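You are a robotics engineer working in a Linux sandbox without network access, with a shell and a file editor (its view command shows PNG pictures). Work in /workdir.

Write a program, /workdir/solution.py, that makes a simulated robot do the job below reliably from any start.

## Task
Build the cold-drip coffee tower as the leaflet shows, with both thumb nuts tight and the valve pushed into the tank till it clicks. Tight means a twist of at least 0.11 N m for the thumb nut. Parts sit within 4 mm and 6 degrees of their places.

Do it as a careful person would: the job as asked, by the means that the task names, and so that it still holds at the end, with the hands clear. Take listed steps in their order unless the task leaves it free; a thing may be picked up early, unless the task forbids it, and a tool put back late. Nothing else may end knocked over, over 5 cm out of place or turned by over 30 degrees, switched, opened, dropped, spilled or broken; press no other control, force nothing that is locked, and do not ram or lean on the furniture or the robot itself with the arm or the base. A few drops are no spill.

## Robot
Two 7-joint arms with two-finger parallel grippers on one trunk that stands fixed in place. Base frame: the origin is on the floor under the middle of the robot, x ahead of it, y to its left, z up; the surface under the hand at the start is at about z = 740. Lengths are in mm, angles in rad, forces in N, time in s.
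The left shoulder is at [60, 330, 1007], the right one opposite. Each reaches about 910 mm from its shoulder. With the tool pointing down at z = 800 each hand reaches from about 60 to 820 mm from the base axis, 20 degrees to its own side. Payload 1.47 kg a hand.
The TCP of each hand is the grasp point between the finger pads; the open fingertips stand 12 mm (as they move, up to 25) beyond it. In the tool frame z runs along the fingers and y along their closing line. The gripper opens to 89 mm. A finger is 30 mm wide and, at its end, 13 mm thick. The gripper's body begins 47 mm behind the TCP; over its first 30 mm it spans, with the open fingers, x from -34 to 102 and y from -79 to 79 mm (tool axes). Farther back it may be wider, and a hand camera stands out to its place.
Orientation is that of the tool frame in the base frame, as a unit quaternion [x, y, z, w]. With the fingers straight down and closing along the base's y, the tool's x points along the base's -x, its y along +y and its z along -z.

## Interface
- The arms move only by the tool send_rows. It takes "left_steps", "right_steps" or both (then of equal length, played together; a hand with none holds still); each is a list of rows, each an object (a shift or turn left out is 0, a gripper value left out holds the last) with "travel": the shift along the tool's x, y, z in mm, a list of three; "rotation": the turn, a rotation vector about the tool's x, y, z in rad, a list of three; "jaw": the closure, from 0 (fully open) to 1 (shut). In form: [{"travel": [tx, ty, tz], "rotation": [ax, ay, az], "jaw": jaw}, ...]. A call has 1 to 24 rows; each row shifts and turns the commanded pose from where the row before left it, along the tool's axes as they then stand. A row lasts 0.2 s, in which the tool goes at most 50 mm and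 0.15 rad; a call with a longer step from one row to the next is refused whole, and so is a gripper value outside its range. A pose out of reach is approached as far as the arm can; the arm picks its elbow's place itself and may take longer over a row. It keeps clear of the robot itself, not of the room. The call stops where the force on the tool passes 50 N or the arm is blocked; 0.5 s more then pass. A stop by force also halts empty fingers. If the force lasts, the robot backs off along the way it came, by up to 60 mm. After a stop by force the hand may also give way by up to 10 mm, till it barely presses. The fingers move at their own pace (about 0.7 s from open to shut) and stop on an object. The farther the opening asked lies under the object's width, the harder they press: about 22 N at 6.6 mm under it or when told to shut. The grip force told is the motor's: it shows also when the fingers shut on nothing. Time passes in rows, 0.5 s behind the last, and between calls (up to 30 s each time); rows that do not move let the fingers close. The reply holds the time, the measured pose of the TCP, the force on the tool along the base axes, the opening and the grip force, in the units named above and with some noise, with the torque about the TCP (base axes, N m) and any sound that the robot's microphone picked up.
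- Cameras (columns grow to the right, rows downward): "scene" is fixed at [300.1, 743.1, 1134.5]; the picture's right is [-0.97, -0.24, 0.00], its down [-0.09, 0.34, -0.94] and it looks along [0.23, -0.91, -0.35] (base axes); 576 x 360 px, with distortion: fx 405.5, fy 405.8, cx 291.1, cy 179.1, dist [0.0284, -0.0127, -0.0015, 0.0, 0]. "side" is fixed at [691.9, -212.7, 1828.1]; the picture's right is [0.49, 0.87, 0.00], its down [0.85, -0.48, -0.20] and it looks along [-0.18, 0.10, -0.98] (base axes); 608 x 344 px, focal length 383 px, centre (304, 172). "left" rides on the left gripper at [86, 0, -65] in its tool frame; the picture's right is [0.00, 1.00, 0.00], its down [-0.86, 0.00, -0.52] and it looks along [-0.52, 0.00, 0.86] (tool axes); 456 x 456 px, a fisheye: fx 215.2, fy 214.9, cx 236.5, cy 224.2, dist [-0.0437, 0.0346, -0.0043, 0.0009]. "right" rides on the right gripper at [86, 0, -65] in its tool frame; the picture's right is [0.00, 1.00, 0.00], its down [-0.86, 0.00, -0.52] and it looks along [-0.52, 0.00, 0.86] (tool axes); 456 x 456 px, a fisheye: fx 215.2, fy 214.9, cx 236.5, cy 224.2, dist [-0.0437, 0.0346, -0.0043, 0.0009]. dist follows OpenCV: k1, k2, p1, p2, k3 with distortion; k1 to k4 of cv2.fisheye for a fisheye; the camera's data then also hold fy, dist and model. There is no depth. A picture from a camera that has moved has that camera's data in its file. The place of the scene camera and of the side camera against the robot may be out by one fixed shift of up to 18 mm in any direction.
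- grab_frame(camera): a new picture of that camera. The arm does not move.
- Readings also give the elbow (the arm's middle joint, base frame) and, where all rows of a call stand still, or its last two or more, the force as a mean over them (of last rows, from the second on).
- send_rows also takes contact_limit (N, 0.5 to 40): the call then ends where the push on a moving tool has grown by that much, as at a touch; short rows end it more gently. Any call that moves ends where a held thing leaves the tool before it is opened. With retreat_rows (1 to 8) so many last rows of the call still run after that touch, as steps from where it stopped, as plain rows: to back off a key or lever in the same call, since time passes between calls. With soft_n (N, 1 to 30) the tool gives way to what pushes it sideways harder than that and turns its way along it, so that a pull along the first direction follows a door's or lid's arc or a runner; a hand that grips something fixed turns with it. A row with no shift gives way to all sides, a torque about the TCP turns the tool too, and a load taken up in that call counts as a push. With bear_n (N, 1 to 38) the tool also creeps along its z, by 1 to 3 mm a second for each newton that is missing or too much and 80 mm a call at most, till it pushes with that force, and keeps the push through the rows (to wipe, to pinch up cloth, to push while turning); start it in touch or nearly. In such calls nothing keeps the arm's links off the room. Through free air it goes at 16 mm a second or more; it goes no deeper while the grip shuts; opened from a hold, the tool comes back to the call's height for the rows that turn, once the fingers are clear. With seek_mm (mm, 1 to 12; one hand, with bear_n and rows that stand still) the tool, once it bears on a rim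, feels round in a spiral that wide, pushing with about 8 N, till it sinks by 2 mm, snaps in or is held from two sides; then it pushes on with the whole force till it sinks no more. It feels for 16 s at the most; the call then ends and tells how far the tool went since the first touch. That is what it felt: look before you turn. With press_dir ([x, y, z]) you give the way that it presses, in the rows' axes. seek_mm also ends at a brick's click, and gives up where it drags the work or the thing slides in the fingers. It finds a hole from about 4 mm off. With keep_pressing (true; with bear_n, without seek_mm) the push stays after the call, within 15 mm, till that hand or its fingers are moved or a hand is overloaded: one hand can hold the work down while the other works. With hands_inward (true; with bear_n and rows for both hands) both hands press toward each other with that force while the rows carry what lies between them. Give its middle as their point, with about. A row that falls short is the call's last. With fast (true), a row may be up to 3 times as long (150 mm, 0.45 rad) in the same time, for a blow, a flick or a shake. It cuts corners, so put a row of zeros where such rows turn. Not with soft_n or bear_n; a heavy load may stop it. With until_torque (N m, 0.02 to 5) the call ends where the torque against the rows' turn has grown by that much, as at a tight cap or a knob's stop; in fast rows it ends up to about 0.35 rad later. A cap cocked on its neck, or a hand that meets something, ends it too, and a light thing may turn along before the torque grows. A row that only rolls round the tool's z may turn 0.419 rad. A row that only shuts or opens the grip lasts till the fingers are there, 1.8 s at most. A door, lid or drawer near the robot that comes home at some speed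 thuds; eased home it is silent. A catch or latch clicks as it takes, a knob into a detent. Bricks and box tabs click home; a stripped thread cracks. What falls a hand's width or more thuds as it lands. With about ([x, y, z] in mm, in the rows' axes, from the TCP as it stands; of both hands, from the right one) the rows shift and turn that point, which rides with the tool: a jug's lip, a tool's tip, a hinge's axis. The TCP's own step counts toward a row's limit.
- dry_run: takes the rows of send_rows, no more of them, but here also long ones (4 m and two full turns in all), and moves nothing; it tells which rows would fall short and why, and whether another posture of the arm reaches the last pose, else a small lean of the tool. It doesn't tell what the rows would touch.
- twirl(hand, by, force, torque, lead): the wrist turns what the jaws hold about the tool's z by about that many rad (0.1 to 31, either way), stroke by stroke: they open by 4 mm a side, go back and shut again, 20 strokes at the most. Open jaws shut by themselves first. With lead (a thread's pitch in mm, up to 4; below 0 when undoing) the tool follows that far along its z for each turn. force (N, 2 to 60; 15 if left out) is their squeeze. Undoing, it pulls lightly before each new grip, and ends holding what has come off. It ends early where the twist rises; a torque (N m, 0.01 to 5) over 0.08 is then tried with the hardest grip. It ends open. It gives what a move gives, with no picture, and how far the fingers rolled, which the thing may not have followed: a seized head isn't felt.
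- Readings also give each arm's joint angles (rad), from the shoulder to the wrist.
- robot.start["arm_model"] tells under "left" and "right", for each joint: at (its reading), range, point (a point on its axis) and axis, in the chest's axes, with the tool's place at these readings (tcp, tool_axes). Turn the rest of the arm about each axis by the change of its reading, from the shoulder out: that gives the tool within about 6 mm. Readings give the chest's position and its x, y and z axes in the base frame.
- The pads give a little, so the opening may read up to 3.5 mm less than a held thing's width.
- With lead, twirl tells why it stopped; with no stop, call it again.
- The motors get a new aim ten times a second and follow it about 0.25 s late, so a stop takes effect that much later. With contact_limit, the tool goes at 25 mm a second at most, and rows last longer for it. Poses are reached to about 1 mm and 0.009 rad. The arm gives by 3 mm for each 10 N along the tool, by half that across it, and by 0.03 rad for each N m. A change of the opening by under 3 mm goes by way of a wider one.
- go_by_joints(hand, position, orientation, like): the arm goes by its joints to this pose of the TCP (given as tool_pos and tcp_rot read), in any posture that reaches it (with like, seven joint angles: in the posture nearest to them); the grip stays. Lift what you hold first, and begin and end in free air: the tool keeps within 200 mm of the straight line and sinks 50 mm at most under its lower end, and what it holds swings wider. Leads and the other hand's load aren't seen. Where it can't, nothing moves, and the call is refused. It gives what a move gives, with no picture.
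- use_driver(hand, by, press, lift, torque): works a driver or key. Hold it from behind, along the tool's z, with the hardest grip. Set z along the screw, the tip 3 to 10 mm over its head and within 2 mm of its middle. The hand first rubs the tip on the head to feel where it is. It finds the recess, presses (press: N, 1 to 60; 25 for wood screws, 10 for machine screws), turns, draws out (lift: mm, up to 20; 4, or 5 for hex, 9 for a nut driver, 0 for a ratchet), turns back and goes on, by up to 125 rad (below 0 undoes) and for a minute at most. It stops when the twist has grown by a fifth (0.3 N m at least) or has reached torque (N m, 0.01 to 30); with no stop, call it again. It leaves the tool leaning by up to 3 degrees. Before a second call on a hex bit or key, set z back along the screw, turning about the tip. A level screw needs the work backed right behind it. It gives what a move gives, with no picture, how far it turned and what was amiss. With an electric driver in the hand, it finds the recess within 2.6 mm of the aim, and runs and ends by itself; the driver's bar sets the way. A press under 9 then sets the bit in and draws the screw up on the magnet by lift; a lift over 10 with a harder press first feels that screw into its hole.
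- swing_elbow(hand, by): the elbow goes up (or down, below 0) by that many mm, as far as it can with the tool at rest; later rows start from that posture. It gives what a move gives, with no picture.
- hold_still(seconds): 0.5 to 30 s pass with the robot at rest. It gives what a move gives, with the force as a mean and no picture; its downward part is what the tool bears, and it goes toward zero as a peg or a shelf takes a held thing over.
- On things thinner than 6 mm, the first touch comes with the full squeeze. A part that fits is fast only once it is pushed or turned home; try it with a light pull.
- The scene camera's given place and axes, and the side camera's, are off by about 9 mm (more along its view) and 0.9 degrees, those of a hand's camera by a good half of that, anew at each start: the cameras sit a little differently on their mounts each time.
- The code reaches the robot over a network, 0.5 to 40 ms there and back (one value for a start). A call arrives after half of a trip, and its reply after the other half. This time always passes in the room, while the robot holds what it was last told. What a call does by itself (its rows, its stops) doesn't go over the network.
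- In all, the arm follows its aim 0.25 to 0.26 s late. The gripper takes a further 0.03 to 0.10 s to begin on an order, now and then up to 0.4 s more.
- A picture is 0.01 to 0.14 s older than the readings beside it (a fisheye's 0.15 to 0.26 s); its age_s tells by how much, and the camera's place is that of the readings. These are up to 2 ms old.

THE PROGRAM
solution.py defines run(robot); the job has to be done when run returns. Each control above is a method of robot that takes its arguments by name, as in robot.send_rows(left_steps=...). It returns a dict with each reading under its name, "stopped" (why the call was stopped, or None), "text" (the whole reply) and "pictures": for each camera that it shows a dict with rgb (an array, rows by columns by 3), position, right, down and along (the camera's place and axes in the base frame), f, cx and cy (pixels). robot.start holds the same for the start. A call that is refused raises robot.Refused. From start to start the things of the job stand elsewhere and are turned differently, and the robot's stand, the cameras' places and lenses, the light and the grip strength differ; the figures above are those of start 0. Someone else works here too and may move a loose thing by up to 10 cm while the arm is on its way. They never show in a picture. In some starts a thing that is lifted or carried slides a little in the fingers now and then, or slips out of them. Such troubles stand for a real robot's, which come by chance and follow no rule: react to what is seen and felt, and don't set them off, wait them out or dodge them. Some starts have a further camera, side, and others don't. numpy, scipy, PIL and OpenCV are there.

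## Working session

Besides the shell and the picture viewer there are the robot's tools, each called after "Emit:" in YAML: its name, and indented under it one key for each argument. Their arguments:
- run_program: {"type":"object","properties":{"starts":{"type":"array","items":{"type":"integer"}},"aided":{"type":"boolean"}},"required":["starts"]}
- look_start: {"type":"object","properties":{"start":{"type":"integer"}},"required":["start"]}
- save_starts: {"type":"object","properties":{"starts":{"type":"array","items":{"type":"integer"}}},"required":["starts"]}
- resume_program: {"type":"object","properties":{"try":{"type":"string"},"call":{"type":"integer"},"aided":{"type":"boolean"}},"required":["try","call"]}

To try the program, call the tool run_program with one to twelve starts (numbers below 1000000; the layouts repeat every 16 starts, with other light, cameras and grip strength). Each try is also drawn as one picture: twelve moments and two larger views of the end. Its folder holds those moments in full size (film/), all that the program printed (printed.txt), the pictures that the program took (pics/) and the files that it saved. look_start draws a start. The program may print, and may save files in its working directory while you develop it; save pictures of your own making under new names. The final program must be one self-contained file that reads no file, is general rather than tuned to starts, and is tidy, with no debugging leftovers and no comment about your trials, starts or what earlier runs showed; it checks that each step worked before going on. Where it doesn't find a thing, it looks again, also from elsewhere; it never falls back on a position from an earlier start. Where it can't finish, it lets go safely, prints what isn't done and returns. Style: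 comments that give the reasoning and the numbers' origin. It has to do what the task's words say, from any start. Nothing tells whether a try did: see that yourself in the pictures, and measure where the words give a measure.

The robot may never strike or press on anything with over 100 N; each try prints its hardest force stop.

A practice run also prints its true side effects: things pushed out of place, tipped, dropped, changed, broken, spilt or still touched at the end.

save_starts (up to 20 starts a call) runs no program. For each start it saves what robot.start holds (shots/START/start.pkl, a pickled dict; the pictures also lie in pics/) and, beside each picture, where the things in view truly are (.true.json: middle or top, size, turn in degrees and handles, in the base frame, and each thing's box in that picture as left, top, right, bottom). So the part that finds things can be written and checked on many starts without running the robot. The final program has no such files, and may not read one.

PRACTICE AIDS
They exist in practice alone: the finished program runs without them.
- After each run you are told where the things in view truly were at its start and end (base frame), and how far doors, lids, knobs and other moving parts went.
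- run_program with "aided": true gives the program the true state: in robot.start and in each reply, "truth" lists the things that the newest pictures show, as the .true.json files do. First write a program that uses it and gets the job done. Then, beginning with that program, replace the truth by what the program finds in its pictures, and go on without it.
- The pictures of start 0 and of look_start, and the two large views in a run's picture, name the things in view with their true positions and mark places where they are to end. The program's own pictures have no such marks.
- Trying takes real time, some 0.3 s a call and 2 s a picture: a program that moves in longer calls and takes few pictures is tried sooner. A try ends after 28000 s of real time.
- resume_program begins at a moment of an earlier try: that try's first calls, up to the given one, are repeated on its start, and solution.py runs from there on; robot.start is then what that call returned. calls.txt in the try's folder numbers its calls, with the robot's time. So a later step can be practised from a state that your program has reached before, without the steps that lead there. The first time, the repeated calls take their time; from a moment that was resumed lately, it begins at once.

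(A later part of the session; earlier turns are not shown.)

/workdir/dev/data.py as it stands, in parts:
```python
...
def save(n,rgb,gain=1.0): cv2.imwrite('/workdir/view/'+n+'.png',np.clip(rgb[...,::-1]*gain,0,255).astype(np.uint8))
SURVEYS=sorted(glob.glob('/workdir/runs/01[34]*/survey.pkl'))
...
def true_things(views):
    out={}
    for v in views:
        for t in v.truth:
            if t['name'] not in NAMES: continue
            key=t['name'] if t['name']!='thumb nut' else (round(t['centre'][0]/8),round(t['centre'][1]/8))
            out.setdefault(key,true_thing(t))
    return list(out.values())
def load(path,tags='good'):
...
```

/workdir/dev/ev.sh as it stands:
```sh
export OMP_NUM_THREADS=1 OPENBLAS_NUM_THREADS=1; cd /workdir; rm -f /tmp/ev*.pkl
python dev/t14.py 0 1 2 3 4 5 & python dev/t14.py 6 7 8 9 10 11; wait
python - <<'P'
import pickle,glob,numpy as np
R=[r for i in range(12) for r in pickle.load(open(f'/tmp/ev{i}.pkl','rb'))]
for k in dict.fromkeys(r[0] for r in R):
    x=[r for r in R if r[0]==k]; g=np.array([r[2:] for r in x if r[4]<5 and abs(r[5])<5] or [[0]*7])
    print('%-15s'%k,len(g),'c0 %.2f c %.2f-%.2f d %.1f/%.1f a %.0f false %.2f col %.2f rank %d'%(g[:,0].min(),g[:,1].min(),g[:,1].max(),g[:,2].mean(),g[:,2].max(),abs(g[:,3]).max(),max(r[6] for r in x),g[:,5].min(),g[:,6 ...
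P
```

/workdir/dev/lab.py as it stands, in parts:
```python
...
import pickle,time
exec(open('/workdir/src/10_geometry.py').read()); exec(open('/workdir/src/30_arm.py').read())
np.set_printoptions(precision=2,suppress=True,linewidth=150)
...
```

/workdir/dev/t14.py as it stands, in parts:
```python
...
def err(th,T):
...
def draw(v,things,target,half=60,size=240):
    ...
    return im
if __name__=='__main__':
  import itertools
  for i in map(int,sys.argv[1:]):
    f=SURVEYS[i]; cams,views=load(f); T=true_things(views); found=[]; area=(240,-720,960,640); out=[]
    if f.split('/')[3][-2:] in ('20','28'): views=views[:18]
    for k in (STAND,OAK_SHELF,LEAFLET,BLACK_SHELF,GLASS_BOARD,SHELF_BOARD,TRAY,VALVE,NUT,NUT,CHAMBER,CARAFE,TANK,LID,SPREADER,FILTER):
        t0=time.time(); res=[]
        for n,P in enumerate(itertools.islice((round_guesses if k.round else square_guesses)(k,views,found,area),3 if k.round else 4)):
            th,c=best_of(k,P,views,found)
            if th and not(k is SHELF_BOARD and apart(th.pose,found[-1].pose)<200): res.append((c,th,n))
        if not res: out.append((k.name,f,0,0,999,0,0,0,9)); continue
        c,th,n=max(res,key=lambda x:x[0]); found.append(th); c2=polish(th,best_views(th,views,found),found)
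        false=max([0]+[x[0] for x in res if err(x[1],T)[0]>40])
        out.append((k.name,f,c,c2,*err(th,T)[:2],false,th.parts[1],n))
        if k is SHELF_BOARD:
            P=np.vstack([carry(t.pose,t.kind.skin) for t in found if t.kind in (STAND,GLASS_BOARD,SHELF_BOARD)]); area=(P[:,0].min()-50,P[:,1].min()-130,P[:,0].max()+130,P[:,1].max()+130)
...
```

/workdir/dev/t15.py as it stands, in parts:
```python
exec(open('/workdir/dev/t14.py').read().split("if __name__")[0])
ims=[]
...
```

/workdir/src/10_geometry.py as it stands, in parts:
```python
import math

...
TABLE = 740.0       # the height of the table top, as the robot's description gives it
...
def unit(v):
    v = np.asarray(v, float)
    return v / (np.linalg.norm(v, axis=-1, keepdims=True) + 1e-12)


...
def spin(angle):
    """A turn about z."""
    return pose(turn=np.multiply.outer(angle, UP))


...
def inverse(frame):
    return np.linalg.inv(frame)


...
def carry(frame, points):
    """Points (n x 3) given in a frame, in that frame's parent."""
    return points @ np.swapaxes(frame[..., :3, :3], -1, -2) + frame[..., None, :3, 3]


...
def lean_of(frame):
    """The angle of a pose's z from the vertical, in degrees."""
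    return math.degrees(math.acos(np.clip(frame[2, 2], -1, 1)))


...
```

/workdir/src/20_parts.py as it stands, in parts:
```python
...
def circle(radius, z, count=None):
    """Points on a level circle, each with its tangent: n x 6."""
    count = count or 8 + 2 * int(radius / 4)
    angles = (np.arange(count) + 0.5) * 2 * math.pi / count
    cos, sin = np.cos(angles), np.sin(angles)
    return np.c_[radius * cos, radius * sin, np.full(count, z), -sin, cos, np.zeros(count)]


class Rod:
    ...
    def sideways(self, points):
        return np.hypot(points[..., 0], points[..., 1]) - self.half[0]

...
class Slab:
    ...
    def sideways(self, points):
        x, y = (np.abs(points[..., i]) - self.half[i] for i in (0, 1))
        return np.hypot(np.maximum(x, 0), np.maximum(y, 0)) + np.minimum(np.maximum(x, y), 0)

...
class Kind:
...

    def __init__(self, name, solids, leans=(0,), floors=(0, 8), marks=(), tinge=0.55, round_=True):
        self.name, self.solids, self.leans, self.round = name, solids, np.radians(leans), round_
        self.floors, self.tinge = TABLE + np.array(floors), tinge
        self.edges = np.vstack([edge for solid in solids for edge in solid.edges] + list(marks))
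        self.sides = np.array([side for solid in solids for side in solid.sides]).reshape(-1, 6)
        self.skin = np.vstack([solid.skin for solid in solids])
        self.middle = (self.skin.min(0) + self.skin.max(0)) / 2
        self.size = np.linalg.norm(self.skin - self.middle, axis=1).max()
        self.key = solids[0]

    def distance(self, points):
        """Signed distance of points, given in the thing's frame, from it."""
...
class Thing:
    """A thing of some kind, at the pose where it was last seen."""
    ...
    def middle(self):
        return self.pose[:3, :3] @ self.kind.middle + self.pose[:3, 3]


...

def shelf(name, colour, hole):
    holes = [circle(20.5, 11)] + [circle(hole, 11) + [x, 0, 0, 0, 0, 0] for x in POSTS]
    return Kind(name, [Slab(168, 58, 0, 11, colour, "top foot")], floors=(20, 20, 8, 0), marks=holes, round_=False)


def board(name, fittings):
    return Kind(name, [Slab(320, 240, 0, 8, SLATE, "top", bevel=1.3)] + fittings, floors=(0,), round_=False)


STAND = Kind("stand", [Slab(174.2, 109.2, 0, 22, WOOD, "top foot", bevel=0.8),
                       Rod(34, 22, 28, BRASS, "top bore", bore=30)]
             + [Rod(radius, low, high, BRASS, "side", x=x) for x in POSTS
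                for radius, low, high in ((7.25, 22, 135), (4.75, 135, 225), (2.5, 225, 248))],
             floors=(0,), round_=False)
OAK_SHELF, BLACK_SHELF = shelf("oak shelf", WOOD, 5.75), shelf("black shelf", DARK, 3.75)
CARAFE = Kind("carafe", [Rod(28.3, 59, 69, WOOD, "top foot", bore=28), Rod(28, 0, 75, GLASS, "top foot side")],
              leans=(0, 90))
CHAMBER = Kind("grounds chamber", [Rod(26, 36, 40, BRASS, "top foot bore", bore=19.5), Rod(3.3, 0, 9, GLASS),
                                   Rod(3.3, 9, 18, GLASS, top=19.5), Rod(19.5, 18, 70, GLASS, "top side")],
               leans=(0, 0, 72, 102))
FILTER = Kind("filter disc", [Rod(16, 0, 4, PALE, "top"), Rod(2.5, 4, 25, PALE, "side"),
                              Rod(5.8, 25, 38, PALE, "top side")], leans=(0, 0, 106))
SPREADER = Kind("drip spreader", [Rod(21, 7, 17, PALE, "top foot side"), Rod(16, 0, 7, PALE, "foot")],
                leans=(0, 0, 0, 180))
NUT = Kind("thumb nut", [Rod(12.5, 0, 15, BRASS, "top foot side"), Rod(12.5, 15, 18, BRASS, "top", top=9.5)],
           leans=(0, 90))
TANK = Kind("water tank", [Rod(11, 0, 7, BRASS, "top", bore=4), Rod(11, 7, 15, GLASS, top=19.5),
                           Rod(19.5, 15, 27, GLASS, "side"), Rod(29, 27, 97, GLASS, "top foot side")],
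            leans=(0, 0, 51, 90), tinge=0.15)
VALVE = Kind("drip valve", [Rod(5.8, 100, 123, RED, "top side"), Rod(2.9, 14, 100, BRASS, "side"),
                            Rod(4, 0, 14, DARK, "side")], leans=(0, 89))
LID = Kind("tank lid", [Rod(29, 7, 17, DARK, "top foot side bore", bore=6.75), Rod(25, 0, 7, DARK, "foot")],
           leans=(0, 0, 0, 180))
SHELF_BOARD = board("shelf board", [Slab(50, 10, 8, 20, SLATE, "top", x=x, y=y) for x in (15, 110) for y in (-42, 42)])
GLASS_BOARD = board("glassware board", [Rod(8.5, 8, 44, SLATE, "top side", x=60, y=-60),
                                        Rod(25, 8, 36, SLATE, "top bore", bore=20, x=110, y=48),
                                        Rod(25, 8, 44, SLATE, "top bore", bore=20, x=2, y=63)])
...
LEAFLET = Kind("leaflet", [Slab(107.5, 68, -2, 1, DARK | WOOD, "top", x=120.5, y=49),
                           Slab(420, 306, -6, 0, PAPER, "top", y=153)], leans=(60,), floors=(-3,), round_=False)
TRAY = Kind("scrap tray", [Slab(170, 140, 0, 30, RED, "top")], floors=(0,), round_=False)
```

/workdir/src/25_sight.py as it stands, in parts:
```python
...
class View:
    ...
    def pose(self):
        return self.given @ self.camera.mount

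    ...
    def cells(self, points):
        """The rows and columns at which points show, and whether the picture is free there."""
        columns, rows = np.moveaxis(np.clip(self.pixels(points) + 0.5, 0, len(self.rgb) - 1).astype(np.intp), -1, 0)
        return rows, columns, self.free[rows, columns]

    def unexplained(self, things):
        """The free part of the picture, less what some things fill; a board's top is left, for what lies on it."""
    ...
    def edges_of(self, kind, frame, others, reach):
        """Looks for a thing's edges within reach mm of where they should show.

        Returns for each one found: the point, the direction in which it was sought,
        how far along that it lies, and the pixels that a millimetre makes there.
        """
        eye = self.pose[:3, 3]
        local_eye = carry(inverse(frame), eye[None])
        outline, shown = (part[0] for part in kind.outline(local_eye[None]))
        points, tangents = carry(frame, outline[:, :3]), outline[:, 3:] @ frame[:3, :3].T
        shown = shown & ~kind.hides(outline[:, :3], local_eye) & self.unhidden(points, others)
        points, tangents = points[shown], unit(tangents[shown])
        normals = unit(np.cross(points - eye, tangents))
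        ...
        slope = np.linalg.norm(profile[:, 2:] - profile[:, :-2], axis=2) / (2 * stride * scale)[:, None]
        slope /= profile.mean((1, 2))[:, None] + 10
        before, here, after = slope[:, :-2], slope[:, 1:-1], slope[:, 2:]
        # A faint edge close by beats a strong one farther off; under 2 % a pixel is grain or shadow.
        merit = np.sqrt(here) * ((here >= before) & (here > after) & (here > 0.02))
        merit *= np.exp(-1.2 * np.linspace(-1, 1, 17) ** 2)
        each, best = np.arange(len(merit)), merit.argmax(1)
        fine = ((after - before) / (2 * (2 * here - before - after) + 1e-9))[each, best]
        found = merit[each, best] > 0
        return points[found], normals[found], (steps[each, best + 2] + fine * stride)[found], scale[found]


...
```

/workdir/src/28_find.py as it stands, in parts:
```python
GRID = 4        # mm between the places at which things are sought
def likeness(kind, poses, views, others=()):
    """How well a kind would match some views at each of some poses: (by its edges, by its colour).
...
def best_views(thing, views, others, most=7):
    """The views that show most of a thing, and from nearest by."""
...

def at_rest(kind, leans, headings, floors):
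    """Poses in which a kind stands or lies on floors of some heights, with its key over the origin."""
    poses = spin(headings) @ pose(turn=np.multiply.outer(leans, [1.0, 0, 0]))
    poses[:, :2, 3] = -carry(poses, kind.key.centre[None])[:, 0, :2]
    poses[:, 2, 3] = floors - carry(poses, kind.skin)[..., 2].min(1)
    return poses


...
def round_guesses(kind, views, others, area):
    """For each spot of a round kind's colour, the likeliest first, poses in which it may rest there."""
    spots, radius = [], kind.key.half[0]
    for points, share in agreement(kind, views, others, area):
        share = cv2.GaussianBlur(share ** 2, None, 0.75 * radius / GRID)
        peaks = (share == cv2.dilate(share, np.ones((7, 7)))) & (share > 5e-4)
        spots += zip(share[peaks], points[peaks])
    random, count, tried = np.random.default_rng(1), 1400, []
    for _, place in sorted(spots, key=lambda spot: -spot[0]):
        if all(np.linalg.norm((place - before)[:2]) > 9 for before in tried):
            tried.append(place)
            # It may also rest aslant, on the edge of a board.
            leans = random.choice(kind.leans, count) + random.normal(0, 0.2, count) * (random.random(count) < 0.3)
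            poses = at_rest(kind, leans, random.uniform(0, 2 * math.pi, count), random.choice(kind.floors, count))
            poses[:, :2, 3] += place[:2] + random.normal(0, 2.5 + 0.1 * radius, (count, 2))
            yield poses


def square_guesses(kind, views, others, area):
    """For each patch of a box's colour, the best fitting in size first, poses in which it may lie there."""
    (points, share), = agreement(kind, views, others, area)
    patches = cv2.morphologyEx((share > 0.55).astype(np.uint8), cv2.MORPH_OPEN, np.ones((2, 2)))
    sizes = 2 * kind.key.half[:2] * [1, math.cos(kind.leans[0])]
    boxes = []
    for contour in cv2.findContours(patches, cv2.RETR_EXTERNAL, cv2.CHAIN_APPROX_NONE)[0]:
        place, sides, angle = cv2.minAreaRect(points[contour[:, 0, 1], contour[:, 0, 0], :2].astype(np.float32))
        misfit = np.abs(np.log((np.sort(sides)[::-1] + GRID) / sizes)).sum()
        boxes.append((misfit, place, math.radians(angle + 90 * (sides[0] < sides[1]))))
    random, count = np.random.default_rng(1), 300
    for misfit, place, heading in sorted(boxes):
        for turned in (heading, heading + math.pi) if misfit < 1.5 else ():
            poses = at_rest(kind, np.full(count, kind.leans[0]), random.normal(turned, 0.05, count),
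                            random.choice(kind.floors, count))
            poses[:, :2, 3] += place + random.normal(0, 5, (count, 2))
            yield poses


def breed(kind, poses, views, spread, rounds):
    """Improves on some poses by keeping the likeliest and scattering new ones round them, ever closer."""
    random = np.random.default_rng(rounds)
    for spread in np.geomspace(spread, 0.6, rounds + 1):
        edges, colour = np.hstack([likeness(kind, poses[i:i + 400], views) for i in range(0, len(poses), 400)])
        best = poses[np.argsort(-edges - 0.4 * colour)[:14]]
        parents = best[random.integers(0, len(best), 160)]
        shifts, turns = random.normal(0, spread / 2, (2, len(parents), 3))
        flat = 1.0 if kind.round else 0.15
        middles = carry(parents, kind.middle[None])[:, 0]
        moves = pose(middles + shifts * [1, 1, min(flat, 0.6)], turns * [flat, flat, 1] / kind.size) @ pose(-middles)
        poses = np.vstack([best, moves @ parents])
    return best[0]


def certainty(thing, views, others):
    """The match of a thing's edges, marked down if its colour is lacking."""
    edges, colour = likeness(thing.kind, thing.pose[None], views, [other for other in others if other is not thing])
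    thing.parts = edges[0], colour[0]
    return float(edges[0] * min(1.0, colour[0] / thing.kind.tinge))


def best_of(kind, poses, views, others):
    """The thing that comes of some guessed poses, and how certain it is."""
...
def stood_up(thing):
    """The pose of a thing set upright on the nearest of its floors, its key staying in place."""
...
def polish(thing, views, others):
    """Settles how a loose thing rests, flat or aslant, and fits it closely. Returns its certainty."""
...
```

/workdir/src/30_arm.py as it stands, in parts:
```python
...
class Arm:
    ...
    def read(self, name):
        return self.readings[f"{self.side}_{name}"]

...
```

View /workdir/view/t15.png

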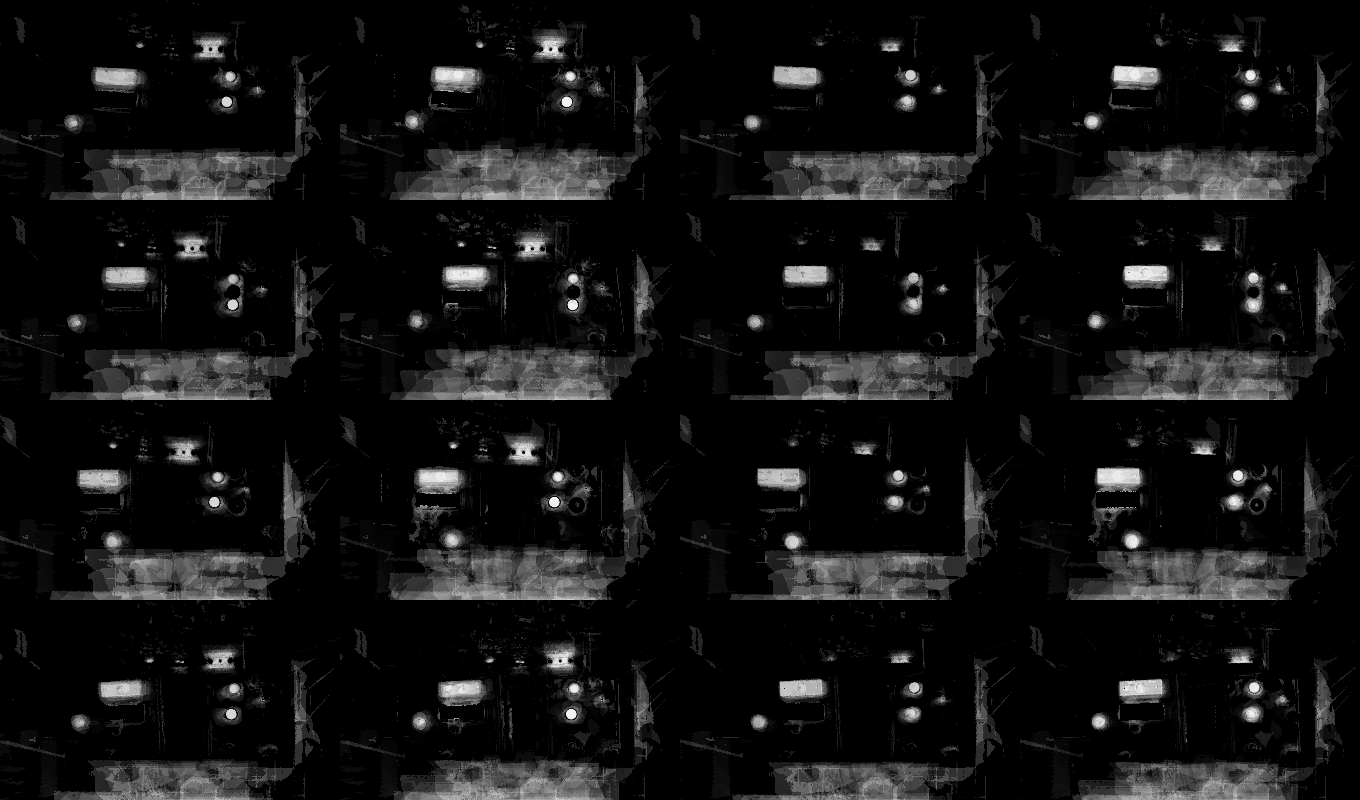

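```bash
cd /workdir; python - <<'E'
s=open('/workdir/src/28_find.py').read()
s=s.replace('''    for _, place in sorted(spots, key=lambda spot: -spot[0]):
        if all(np.linalg.norm((place - before)[:2]) > 9 for before in tried):''','''    spots.sort(key=lambda spot: -spot[0])
    for strength, place in spots:
        if strength > 0.15 * spots[0][0] and all(np.linalg.norm((place - before)[:2]) > 9 for before in tried):''')
s=s.replace("np.random.default_rng(1), 1400, []","np.random.default_rng(1), 1000, []")
s=s.replace("sizes = 2 * kind.key.half[:2] * [1, math.cos(kind.leans[0])]","sizes = 2 * kind.key.half[:2]")
s=s.replace('''    patches = cv2.morphologyEx((share > 0.55).astype(np.uint8), cv2.MORPH_OPEN, np.ones((2, 2)))''','''    patches = (cv2.blur(share, (3, 3)) > 0.55).astype(np.uint8)''')
s=s.replace('''        for turned in (heading, heading + math.pi) if misfit < 1.5 else ():''','''        heading -= math.pi * (math.sin(heading) > 0)        # a leaflet faces the robot
        for turned in [heading, heading + math.pi][:(misfit < 1.5) * (2 if kind is GLASS_BOARD else 1)]:''')
s=s.replace("np.random.default_rng(1), 300","np.random.default_rng(1), 200")
s=s.replace('''        edges, colour = np.hstack([likeness(kind, poses[i:i + 400], views) for i in range(0, len(poses), 400)])''','''        edges, colour = np.hstack([likeness(kind, poses[i:i + 250], views[:5]) for i in range(0, len(poses), 250)])''')
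s=s.replace("random.integers(0, len(best), 160)","random.integers(0, len(best), 120)")
s+='''

def find(kind, views, others, area):
    """The best match of a kind in an area that none of the other things explains; None if none is good."""
    best, least = None, kind.least
    for poses in itertools.islice((round_guesses if kind.round else square_guesses)(kind, views, others, area), 6):
        thing, mark = best_of(kind, poses, views, others)
        if mark > 0.6 * least and plausible(thing, others):
            mark = polish(thing, best_views(thing, views, others), others)
            log.append((mark, thing))
            if mark > least and plausible(thing, others):
                best, least = thing, mark
    return best


def plausible(thing, others):
    """Whether a thing could rest there: neither sunk in the table, nor afloat, nor inside another."""
    key, lowest = carry(thing.pose, thing.kind.key.centre[None]), carry(thing.pose, thing.kind.skin)[:, 2].min()
    return -8 < lowest - TABLE < 34 and all(other.kind.distance(carry(inverse(other.pose), key))[0] > 0 for other in others)
log=[]
'''
open('/workdir/src/28_find.py','w').write(s)
s=open('/workdir/src/10_geometry.py').read()
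s=s.replace("import math","import itertools\nimport math",1)
open('/workdir/src/10_geometry.py','w').write(s)
s=open('/workdir/src/20_parts.py').read()
s=s.replace("tinge=0.55, round_=True):","tinge=0.55, least=0.1, round_=True):").replace("self.floors, self.tinge = TABLE + np.array(floors), tinge","self.floors, self.tinge, self.least = TABLE + np.array(floors), tinge, least")
open('/workdir/src/20_parts.py','w').write(s)
s=open('/workdir/dev/t14.py').read()
s=s[:s.index("if __name__")]+'''if __name__=='__main__':
  for i in map(int,sys.argv[1:]):
    f=SURVEYS[i]; cams,views=load(f); T=true_things(views); found=[]; area=(240,-720,960,640); out=[]
    if f.split('/')[3][-2:] in ('20','28'): views=views[:18]
    for k in (GLASS_BOARD,SHELF_BOARD,STAND,OAK_SHELF,BLACK_SHELF,LEAFLET,TRAY,VALVE,NUT,NUT,CHAMBER,CARAFE,TANK,LID,SPREADER,FILTER):
        t0=time.time(); log.clear(); 
        th=find(k,[v for v in views if v.tag=='high' or k.round],found,area if k.round else (area[0],-720,1000,720))
        if not th: out.append((k.name,f,0,0,999,0,0,0,9)); continue
        found.append(th); c=[m for m,x in log if x is th][0]
        false=max([0]+[m for m,x in log if err(x,T)[0]>40])
        out.append((k.name,f,time.time()-t0,c,*err(th,T)[:2],false,th.parts[1],[x for m,x in log].index(th)))
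        if k is SHELF_BOARD:
            P=np.vstack([carry(t.pose,t.kind.skin) for t in found]); area=(P[:,0].min()-50,P[:,1].min()-130,P[:,0].max()+130,P[:,1].max()+130)
    pickle.dump(out,open(f'/tmp/ev{i}.pkl','wb'))
'''
open('/workdir/dev/t14.py','w').write(s)
E
sed -i "s/'c0 %.2f c/'t %.1f c/; s/(g\[:,0\].min(),/(g[:,0].mean(),/" dev/ev.sh; time bash dev/ev.sh
```

```text
glassware board 12 t 4.7 c 0.26-0.31 d 1.3/1.9 a 2 false 0.16 col 0.85 rank 2
shelf board     2 t 2.6 c 0.10-0.11 d 0.7/0.8 a 0 false 0.00 col 0.89 rank 0 BAD(16 c0.00 d999 a0) BAD(17 c0.00 d999 a0) BAD(19 c0.00 d999 a0) BAD(20 c0.00 d999 a0) BAD(21 c0.00 d999 a0) BAD(22 c0.00 d999 a0) BAD(23 c0.00 d999 a0) BAD(25 c0.00 d999 a0) BAD(26 c0.00 d999 a0) BAD(27 c0.00 d999 a0)
stand           12 t 2.6 c 0.25-0.41 d 0.6/1.2 a 1 false 0.00 col 0.95 rank 0
oak shelf       12 t 1.0 c 0.29-0.34 d 0.8/1.5 a 1 false 0.00 col 0.97 rank 0
black shelf     12 t 1.8 c 0.27-0.34 d 0.9/1.7 a 0 false 0.00 col 0.72 rank 0
leaflet         12 t 1.8 c 0.27-0.38 d 1.9/3.9 a 1 false 0.00 col 0.91 rank 0
scrap tray      11 t 0.8 c 0.23-0.32 d 1.1/2.3 a 0 false 0.00 col 0.91 rank 0 BAD(21 c0.00 d999 a0)
drip valve      12 t 3.1 c 0.22-0.43 d 0.7/1.1 a 0 false 0.30 col 0.92 rank 1
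thumb nut       17 t 4.6 c 0.25-0.42 d 0.8/1.6 a 4 false 0.00 col 0.65 rank 1 BAD(18 c0.25 d3 a123) BAD(19 c0.18 d2 a29) BAD(21 c0.26 d1 a88) BAD(24 c0.27 d2 a97) BAD(25 c0.24 d4 a81) BAD(26 c0.29 d3 a86) BAD(26 c0.28 d2 a83)
grounds chamber 12 t 4.5 c 0.19-0.35 d 0.8/1.6 a 0 false 0.00 col 0.60 rank 1
carafe          11 t 6.3 c 0.18-0.29 d 0.8/1.2 a 1 false 0.00 col 0.42 rank 1 BAD(19 c0.21 d7 a-12)
water tank      11 t 3.8 c 0.13-0.29 d 0.9/1.7 a 1 false 0.00 col 0.16 rank 0 BAD(24 c0.10 d27 a53)
tank lid        11 t 6.9 c 0.35-0.39 d 1.0/1.4 a 1 false 0.00 col 0.80 rank 0 BAD(19 c0.29 d7 a-18)
drip spreader   9 t 7.4 c 0.28-0.38 d 1.2/2.5 a 5 false 0.24 col 0.52 rank 1 BAD(17 c0.31 d9 a0) BAD(19 c0.33 d6 a-9) BAD(26 c0.30 d9 a0)
filter disc     8 t 8.2 c 0.16-0.35 d 0.9/2.4 a 3 false 0.20 col 0.66 rank 3 BAD(22 c0.14 d838 a29) BAD(25 c0.16 d878 a98) BAD(26 c0.15 d669 a95) BAD(27 c0.20 d1117 a89)
real	6m46.564s
user	10m28.019s
sys	0m2.357s
```

```bash
cd /workdir; sed -i 's/Slab(50, 10, 8, 20, SLATE, "top", x=x, y=y)/Slab(50, 10, 8, 20, SLATE, x=x, y=y)/' src/20_parts.py
cat >> dev/data.py <<'E'
def best_truth(t,views,others):
    "the true pose of a tilted thing: its azimuth by trial"
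    k=t.kind; P=spin(np.arange(0,6.28,.1))@pose(turn=[math.radians(t.t['tilt']),0,0])
    P[:,:3,3]=t.t['centre']-carry(P,k.middle[None])[:,0]; th=Thing(k,P[0]); vs=best_views(th,views,others)
    e,c=likeness(k,P,vs); th.pose=P[e.argmax()]; th.t=t.t; return th,vs
E
cat > dev/t15.py <<'E'
exec(open('/workdir/dev/t14.py').read().split("if __name__")[0])
ims=[]
for i in (0,3,5,8,10):
    cams,views=load(SURVEYS[i]); T=true_things(views); flat=[t for t in T if t.t['tilt']<2]
    for t in T:
        if t.t['tilt']>2:
            th,vs=best_truth(t,views,flat); c0=certainty(th,vs,flat); f=fit(Thing(th.kind,th.pose),vs,flat,reaches=(2,1.2,1.2))
            up=fit(Thing(th.kind,stood_up(th)),vs,flat,FLAT)
            print(i,t.kind.name,t.t['tilt'],'true %.2f fitted %.2f lean %.0f off %.1f upright %.2f'%(c0,certainty(f,vs,flat),lean_of(f.pose),np.linalg.norm(f.middle-th.middle),certainty(up,vs,flat)))
            if t.kind is NUT: ims.append(np.hstack([draw(v,[],th.middle,28,170) for v in vs[:4]]+[draw(v,[th],th.middle,28,170) for v in vs[:4]]))
save('t15',np.vstack(ims))
E
python dev/t15.py
```

```text
0 tank lid 12 true 0.36 fitted 0.37 lean 15 off 0.5 upright 0.31
0 thumb nut 90 true 0.28 fitted 0.26 lean 90 off 0.6 upright 0.26
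3 carafe 12 true 0.23 fitted 0.24 lean 12 off 0.6 upright 0.02
3 drip spreader 28 true 0.32 fitted 0.25 lean 32 off 1.2 upright 0.28
3 tank lid 18 true 0.32 fitted 0.30 lean 20 off 0.9 upright 0.30
3 thumb nut 90 true 0.16 fitted 0.15 lean 91 off 0.8 upright 0.19
5 carafe 11 true 0.26 fitted 0.26 lean 11 off 1.2 upright 0.20
5 thumb nut 26 true 0.29 fitted 0.29 lean 20 off 1.0 upright 0.24
8 drip spreader 32 true 0.34 fitted 0.35 lean 32 off 1.3 upright 0.24
8 thumb nut 27 true 0.27 fitted 0.26 lean 26 off 1.1 upright 0.24
10 grounds chamber 72 true 0.10 fitted 0.18 lean 72 off 1.6 upright 0.00
10 thumb nut 30 true 0.30 fitted 0.30 lean 29 off 1.1 upright 0.20
10 thumb nut 21 true 0.30 fitted 0.31 lean 23 off 0.9 upright 0.23
```

View /workdir/view/t15.png

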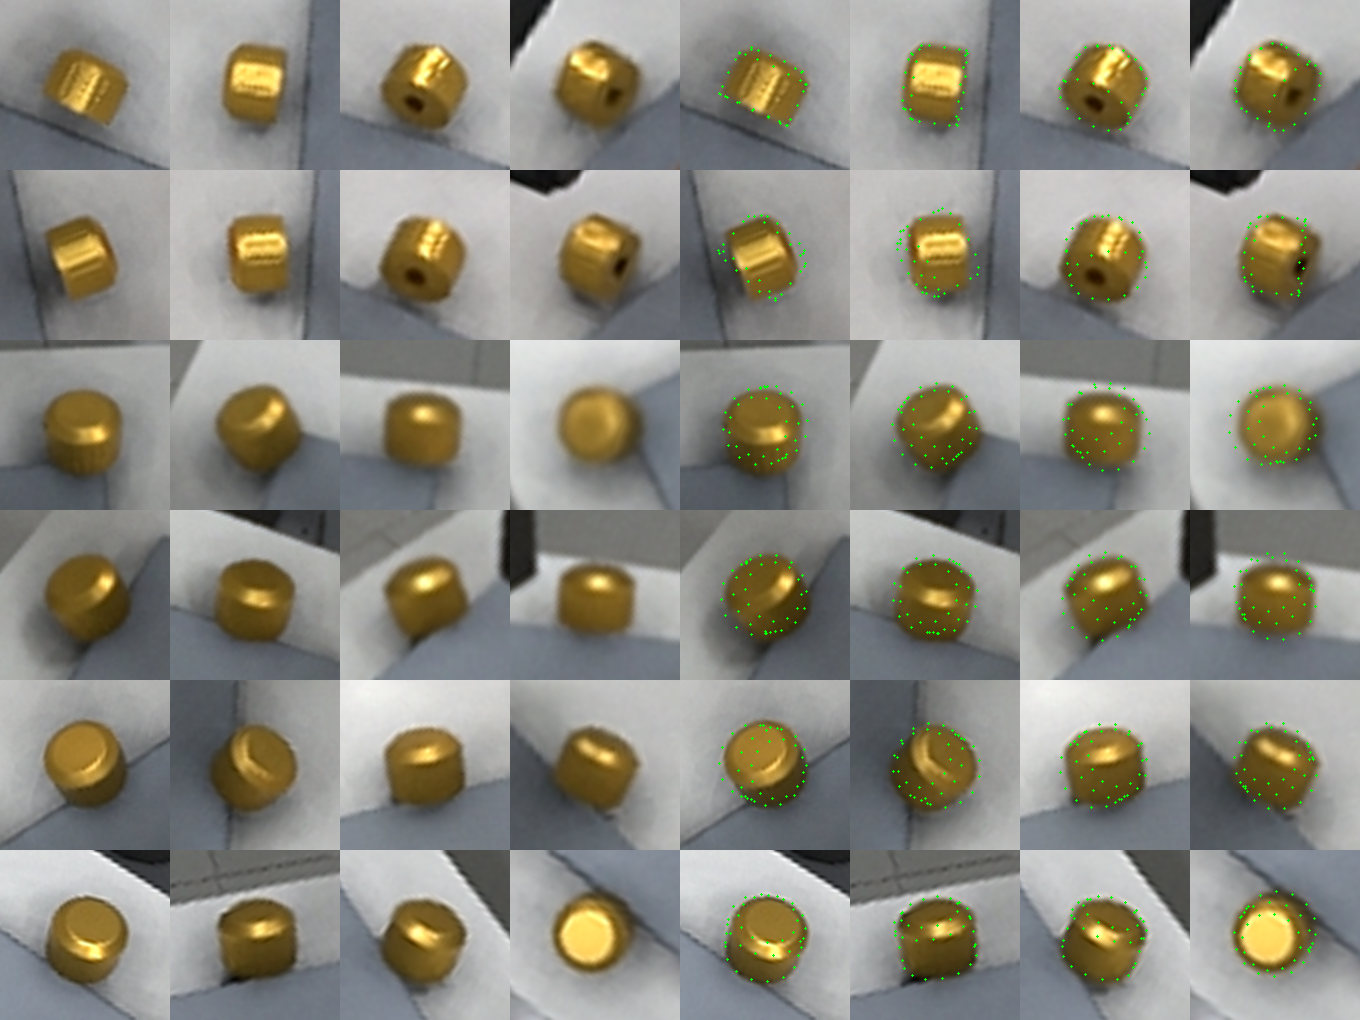

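```bash
cd /workdir; python - <<'E'
s=open('/workdir/src/28_find.py').read()
head=s[:s.index('def at_rest(')]
s=head+'''def at_rest(kind, rest, spots, others):
    """The poses of a kind resting in some way (lean, height) at spots (x and y of its key, heading).

    A round thing also takes the height of a board under it, and tips where its foot overhangs the edge.
    """
    poses = spin(spots[:, 2]) @ pose(turn=[math.radians(rest[0]), 0, 0])
    poses[:, :2, 3] = spots[:, :2] - carry(poses, kind.key.centre[None])[:, 0, :2]
    skin = carry(poses[0], kind.skin)
    poses[:, 2, 3] = TABLE + rest[1] - skin[:, 2].min()
    foot = np.hypot(*kind.skin[skin[:, 2] < skin[:, 2].min() + 0.1, :2].T).max() * (rest[0] % 180 == 0)
    for under in (other for other in others if kind.round and other.kind in PLATFORMS):
        step, middles = 2 * under.kind.key.half[2], carry(poses, kind.middle[None])[:, 0] * [1, 1, 0] + TABLE * UP
        probes = carry(inverse(under.pose), middles[:, None] + [[0, 0, 0], [1, 0, 0], [0, 1, 0]])
        out, *beside = under.kind.key.sideways(probes).T
        poses[out < 0, 2, 3] += step
        tips = (out >= 0) & (out < foot - 1) & (step < foot)
        if tips.any():
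            away = unit(np.c_[beside[0] - out, beside[1] - out, 0 * out][tips])
            slant = np.arctan2(step - 0.5, out[tips] + 0.9 * foot)
            toes = middles[tips] + foot * away
            poses[tips] = pose(toes, np.cross(UP, away) * slant[:, None]) @ pose(-toes) @ poses[tips]
    return poses


def agreement(kind, views, others, area):
    """Level layers of a grid over an area (least and greatest x, y), at the heights where a kind's key
    can be. Yields each layer's points, and how far the views agree on the key's colour at them.
    """
    grid = np.moveaxis(np.mgrid[area[0]:area[2]:GRID, area[1]:area[3]:GRID, 0:1][..., 0], 0, -1)
    unknown = [view.unexplained(others) for view in views]
    key = kind.key.centre + (0 if kind.round else kind.key.half * UP)
    heights = np.array([carry(at_rest(kind, rest, np.zeros((1, 3)), ()), key[None])[0, 0, 2] for rest in kind.rests])
    for z in heights[np.unique(heights // 12, return_index=True)[1]] + 4 * kind.round:
        points, votes, weights = grid + z * UP, 0, 1e-5
        for view, open_ in zip(views, unknown):
            rows, columns, _ = view.cells(points)
            weight = open_[rows, columns] / np.sum((points - view.pose[:3, 3]) ** 2, axis=-1)
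            votes, weights = votes + weight * (view.colours[rows, columns] & kind.key.colour > 0), weights + weight
        yield points, votes / weights


def round_hints(kind, views, others, area):
    """Spots of the colour of a round kind's key, the strongest first."""
    spots, hints = [], []
    for points, share in agreement(kind, views, others, area):
        share = cv2.GaussianBlur(share ** 2, None, 0.75 * kind.key.half[0] / GRID)
        peaks = (share == cv2.dilate(share, np.ones((7, 7)))) & (share > 5e-4)
        spots += zip(share[peaks], points[peaks, :2])
    spots.sort(key=lambda spot: -spot[0])
    for strength, place in spots:
        if strength > 0.15 * spots[0][0] and all(np.linalg.norm(place - hint[:2]) > 9 for hint in hints):
            hints.append(np.r_[place, 0.0])
    return hints


def square_hints(kind, views, others, area):
    """Middles and headings of patches that have a box's colour, the best fitting in size first."""
    boxes = []
    for points, share in agreement(kind, views, others, area):
        patches = (cv2.blur(share, (3, 3)) > 0.55).astype(np.uint8)
        for contour in cv2.findContours(patches, cv2.RETR_EXTERNAL, cv2.CHAIN_APPROX_NONE)[0]:
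            place, sides, angle = cv2.minAreaRect(points[contour[:, 0, 1], contour[:, 0, 0], :2].astype(np.float32))
            misfit = np.abs(np.log((np.sort(sides)[::-1] + GRID) / (2 * kind.key.half[:2]))).sum()
            heading = math.radians(angle + 90 * (sides[0] < sides[1])) % math.pi - math.pi     # a leaflet faces us
            boxes += [(misfit, *place, heading + turn) for turn in (0, math.pi)[:1 + (kind is GLASS_BOARD)]]
    return [np.array(box[1:]) for box in sorted(boxes) if box[0] < min(1.5, min(boxes)[0] + 0.4)]


def breed(kind, rest, hint, views, others):
    """The best pose near a hint in one way of resting: the likeliest are kept, and new ones scattered ever closer."""
    random, turning = np.random.default_rng(1), rest[0] % 180 != 0 or not kind.round
    spots = hint + random.normal(0, [6, 6, 9 if kind.round else 0.05], (500 if kind.round and turning else 160, 3))
    for spread in (2.0, 1.0, 0.5, 0.0):
        poses = at_rest(kind, rest, spots, others)
        edges, colour = likeness(kind, poses, views[:5])
        order = np.argsort(-edges - 0.4 * colour)[:10]
        scatter = random.normal(0, spread, (6, len(order), 3)) * [1, 1, 1.5 * turning / kind.size]
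        spots = np.vstack([spots[order], *(spots[order] + scatter)])
    return poses[order[0]], edges[order[0]]


def certainty(thing, views, others):
    """How surely a thing is where it is thought to be: about 0.3 where it is, under 0.15 elsewhere.

    Edges must run its way, lie within a pixel of its own, and its colour must show.
    """
    others = [other for other in others if other is not thing]
    (edges,), (colour,) = likeness(thing.kind, thing.pose[None], views, others)
    misses = np.hstack([found[2] * found[3] for view in views
                        for found in [view.edges_of(thing.kind, thing.pose, others, 1.0)]])
    sharp = np.exp(-misses ** 2 / 0.7).sum() / (len(misses) + 5)
    thing.parts = edges, colour, sharp
    return math.sqrt(max(edges, 0) * sharp) * min(1.0, colour / thing.kind.tinge)


FLAT = (5, 5, 0.01, 1e-4, 1e-4, 0.1)        # the doubt about a thing that stands flat at a known height
ASLANT = (5, 5, 1.5, 0.05, 0.05, 0.1)


def identify(kind, hint, views, others):
    """How a kind would best rest near a hint: (certainty, thing)."""
    guess = Thing(kind, at_rest(kind, kind.rests[0], hint[None], others)[0])
    views, results = best_views(guess, views, others), [(0.0, guess)]
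    bred = [breed(kind, rest, hint, views, others) for rest in kind.rests if len(views) > 1]
    for frame, edges in bred:
        if edges > 0.6 * max(0.1, *(rival for _, rival in bred)):
            flat = abs(frame[2, 2]) > 0.9999
            thing = fit(Thing(kind, frame), views, others, FLAT if flat else ASLANT)
            if plausible(thing, others):
                results.append((certainty(thing, views, others), thing))
    log.extend(results)
    return max(results, key=lambda result: result[0])


def plausible(thing, others):
    """Whether a thing's key is outside all other things."""
    key = carry(thing.pose, thing.kind.key.centre[None])
    return all(other.kind.distance(carry(inverse(other.pose), key))[0] > 0 for other in others)


def find(kind, views, others, area):
    """The best match of a kind in an area that none of the other things explains; None if none is good."""
    hints = (round_hints if kind.round else square_hints)(kind, views, others, area)[:6]
    mark, thing = max([(0.0, None)] + [identify(kind, hint, views, others) for hint in hints], key=lambda r: r[0])
    return thing if mark > kind.least else None
log=[]
'''
open('/workdir/src/28_find.py','w').write(s)
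s=open('/workdir/src/25_sight.py').read()
s=s.replace('''        Returns for each one found: the point, the direction in which it was sought,
        how far along that it lies, and the pixels that a millimetre makes there.''','''        Returns for each point that should show: the point, the direction in which it was sought,
        how far along that the edge lies (99 for none), and the pixels that a millimetre makes there.''')
s=s.replace('''        found = merit[each, best] > 0
        return points[found], normals[found], (steps[each, best + 2] + fine * stride)[found], scale[found]''','''        return points, normals, np.where(merit[each, best] > 0, steps[each, best + 2] + fine * stride, 99.0), scale''')
open('/workdir/src/25_sight.py','w').write(s)
s=open('/workdir/src/20_parts.py').read()
s=s.replace("leans=(0,), floors=(0, 8), marks","rests=((0, 0),), marks").replace("self.name, self.solids, self.leans, self.round = name, solids, np.radians(leans), round_","self.name, self.solids, self.rests, self.round = name, solids, rests, round_")
s=s.replace("self.floors, self.tinge, self.least = TABLE + np.array(floors), tinge, least","self.tinge, self.least = tinge, least")
s=s.replace("floors=(20, 20, 8, 0), ","rests=((0, 20), (0, 8), (0, 0)), ").replace("floors=(0,), ","").replace("leans=(60,), floors=(-3,)","rests=((60, -3),)")
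import re
def rep(m):
    ls=list(dict.fromkeys(x.strip() for x in m.group(1).split(',')))
    return 'rests=leaning('+', '.join(ls)+')'
s=re.sub(r"leans=\(([0-9, ]+)\)",rep,s)
s=s.replace("def shelf(","def leaning(*angles):\n    return [(angle, 0) for angle in angles]\n\n\ndef shelf(")
s=s.replace('''top=9.5)],
           rests''','''top=9.5)],
           marks=[circle(2.8, 0)], rests''')
s+="PLATFORMS = SHELF_BOARD, GLASS_BOARD, STAND\n"
open('/workdir/src/20_parts.py','w').write(s)
s=open('/workdir/dev/t14.py').read()
s=s.replace("th.parts[1],[x for m,x in log].index(th)","th.parts[1],max([0]+[m/c for m,x in log if err(x,T)[0]<40 and abs(err(x,T)[1])>10])")
open('/workdir/dev/t14.py','w').write(s)
E
sed -i "s/rank %d/rival %.2f/" dev/ev.sh; sed -n '/^POSTS/,$p' src/20_parts.py | head -0; time bash dev/ev.sh
```

```text
glassware board 12 t 1.9 c 0.42-0.46 d 1.3/2.2 a 1 false 0.34 col 0.84 rival 0.64
shelf board     12 t 0.6 c 0.53-0.60 d 0.8/1.6 a 0 false 0.00 col 0.88 rival 0.00
stand           12 t 0.8 c 0.45-0.57 d 0.6/1.2 a 1 false 0.00 col 0.95 rival 0.00
oak shelf       11 t 2.7 c 0.49-0.54 d 0.8/1.4 a 1 false 0.00 col 0.97 rival 0.00 BAD(17 c0.34 d12 a-0)
black shelf     11 t 3.1 c 0.48-0.54 d 0.8/1.7 a 0 false 0.16 col 0.76 rival 0.00 BAD(17 c0.16 d59 a90)
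leaflet         12 t 0.5 c 0.46-0.58 d 1.5/2.6 a 0 false 0.00 col 0.90 rival 0.00
scrap tray      12 t 0.4 c 0.41-0.49 d 1.6/3.0 a 2 false 0.00 col 0.91 rival 0.00
drip valve      11 t 0.9 c 0.46-0.61 d 0.8/1.0 a 0 false 0.00 col 0.92 rival 0.00 BAD(26 c0.00 d999 a0)
thumb nut       22 t 2.2 c 0.40-0.58 d 0.9/1.6 a 2 false 0.23 col 0.65 rival 0.95 BAD(19 c0.32 d5 a-90) BAD(25 c0.33 d5 a88)
grounds chamber 12 t 2.3 c 0.38-0.53 d 0.8/1.5 a 0 false 0.13 col 0.65 rival 0.78
carafe          12 t 1.8 c 0.41-0.48 d 0.8/1.2 a 1 false 0.25 col 0.60 rival 0.68
water tank      12 t 1.6 c 0.31-0.47 d 0.8/1.2 a 0 false 0.20 col 0.16 rival 0.66
tank lid        12 t 3.3 c 0.48-0.55 d 1.0/1.3 a 3 false 0.34 col 0.78 rival 0.95
drip spreader   11 t 3.3 c 0.47-0.59 d 1.1/1.6 a 0 false 0.39 col 0.54 rival 0.85 BAD(26 c0.38 d6 a0)
filter disc     10 t 3.1 c 0.29-0.53 d 0.9/2.2 a 0 false 0.26 col 0.62 rival 0.00 BAD(26 c0.21 d275 a108) BAD(27 c0.19 d778 a107)
real	3m19.415s
user	6m14.370s
sys	0m2.555s
```

```bash
cd /workdir; cat > dev/t15.py <<'E'
exec(open('/workdir/dev/t14.py').read().split("if __name__")[0])
ims=[]
for i,k in eval(sys.argv[1]):
    cams,views=load(SURVEYS[i]); T=true_things(views)
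    for t in T:
        if t.t['tilt']>2: t.pose=best_truth(t,views,[])[0].pose
    order=(GLASS_BOARD,SHELF_BOARD,STAND,OAK_SHELF,BLACK_SHELF,LEAFLET,TRAY,VALVE,NUT,CHAMBER,CARAFE,TANK,LID,SPREADER,FILTER)
    known=[t for t in T if order.index(t.kind)<order.index(k)]
    if not k.round: views=[v for v in views if v.tag=='high']
    P=np.vstack([carry(t.pose,t.kind.skin) for t in T if t.kind in (GLASS_BOARD,SHELF_BOARD)]); area=(P[:,0].min()-50,P[:,1].min()-130,P[:,0].max()+130,P[:,1].max()+130)
    H=(round_hints if k.round else square_hints)(k,views,known,area)
    for t in T:
        if t.kind is k:
            d=[np.linalg.norm(h[:2]-t.middle[:2]) for h in H]; vs=best_views(t,views,known); log.clear(); c,th=identify(k,H[np.argmin(d)],views,known)
            print(i,k.name,t.t['centre'],t.t['tilt'],'hints',np.round(d[:10]),'true %.2f'%certainty(t,vs,known),np.array(t.parts),[(round(m,2),round(lean_of(x.pose)),(x.middle-t.middle).round(0)) for m,x in log[1:]])
            ims.append(np.hstack([draw(v,[],t.middle,k.size*1.6,150) for v in (vs*5)[:5]]+[draw(v,[th],t.middle,k.size*1.6,150) for v in (vs*5)[:5]]))
save('t15',np.vstack(ims))
E
python dev/t15.py "[(1,OAK_SHELF),(10,VALVE),(10,SPREADER),(10,FILTER),(11,FILTER),(3,NUT),(9,NUT)]"
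```

```text
1 oak shelf [647.0, 182.0, 765.0] 0 hints [24.] true 0.48 [0.3  0.97 0.77] [(0.34, 0, array([ -1., -12.,   0.])), (0.35, 0, array([  1.,  -5., -12.]))]
10 drip valve [594.0, -363.0, 809.0] 0 hints [1.] true 0.41 [0.22 0.93 0.75] [(0.43, 0, array([-0., -0., -0.]))]
10 drip spreader [684.0, -479.0, 748.0] 0 hints [  7. 204.  97. 550. 145. 206. 384. 438. 936. 155.] true 0.45 [0.3  0.81 0.68] [(0.38, 0, array([2., 6., 0.])), (0.38, 180, array([ 6., -2.,  0.]))]
10 filter disc [587.0, -299.0, 767.0] 0 hints [311. 357. 365. 282. 282. 302. 273. 306. 739.   3.] true 0.46 [0.27 0.6  0.77] [(0.46, 0, array([ 0., -0.,  0.]))]
11 filter disc [639.0, -547.0, 767.0] 0 hints [287. 472. 451. 596. 773. 262. 652. 397. 689.   0.] true 0.50 [0.31 0.69 0.8 ] [(0.49, 0, array([-0.,  0., -0.]))]
3 thumb nut [509.0, 303.0, 753.0] 90 hints [124.   2. 384. 583.] true 0.31 [0.16 0.79 0.62] [(0.32, 0, array([ 2., -1., -4.])), (0.31, 90, array([ 3.,  1., -2.]))]
3 thumb nut [399.0, 251.0, 757.0] 0 hints [  3. 121. 383. 550.] true 0.47 [0.33 0.71 0.68] [(0.53, 0, array([ 1., -1., -0.])), (0.4, 89, array([-2., -1.,  3.]))]
9 thumb nut [428.0, 160.0, 757.0] 0 hints [ 62.   1. 365. 484.] true 0.48 [0.3  0.68 0.79] [(0.49, 0, array([-0., -0.,  0.])), (0.41, 91, array([-0., -1.,  1.]))]
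9 thumb nut [485.0, 184.0, 757.0] 0 hints [  1.  61. 370. 479.] true 0.52 [0.33 0.73 0.82] [(0.52, 0, array([-0., -0.,  0.])), (0.36, 90, array([-2., -1.,  2.]))]
```

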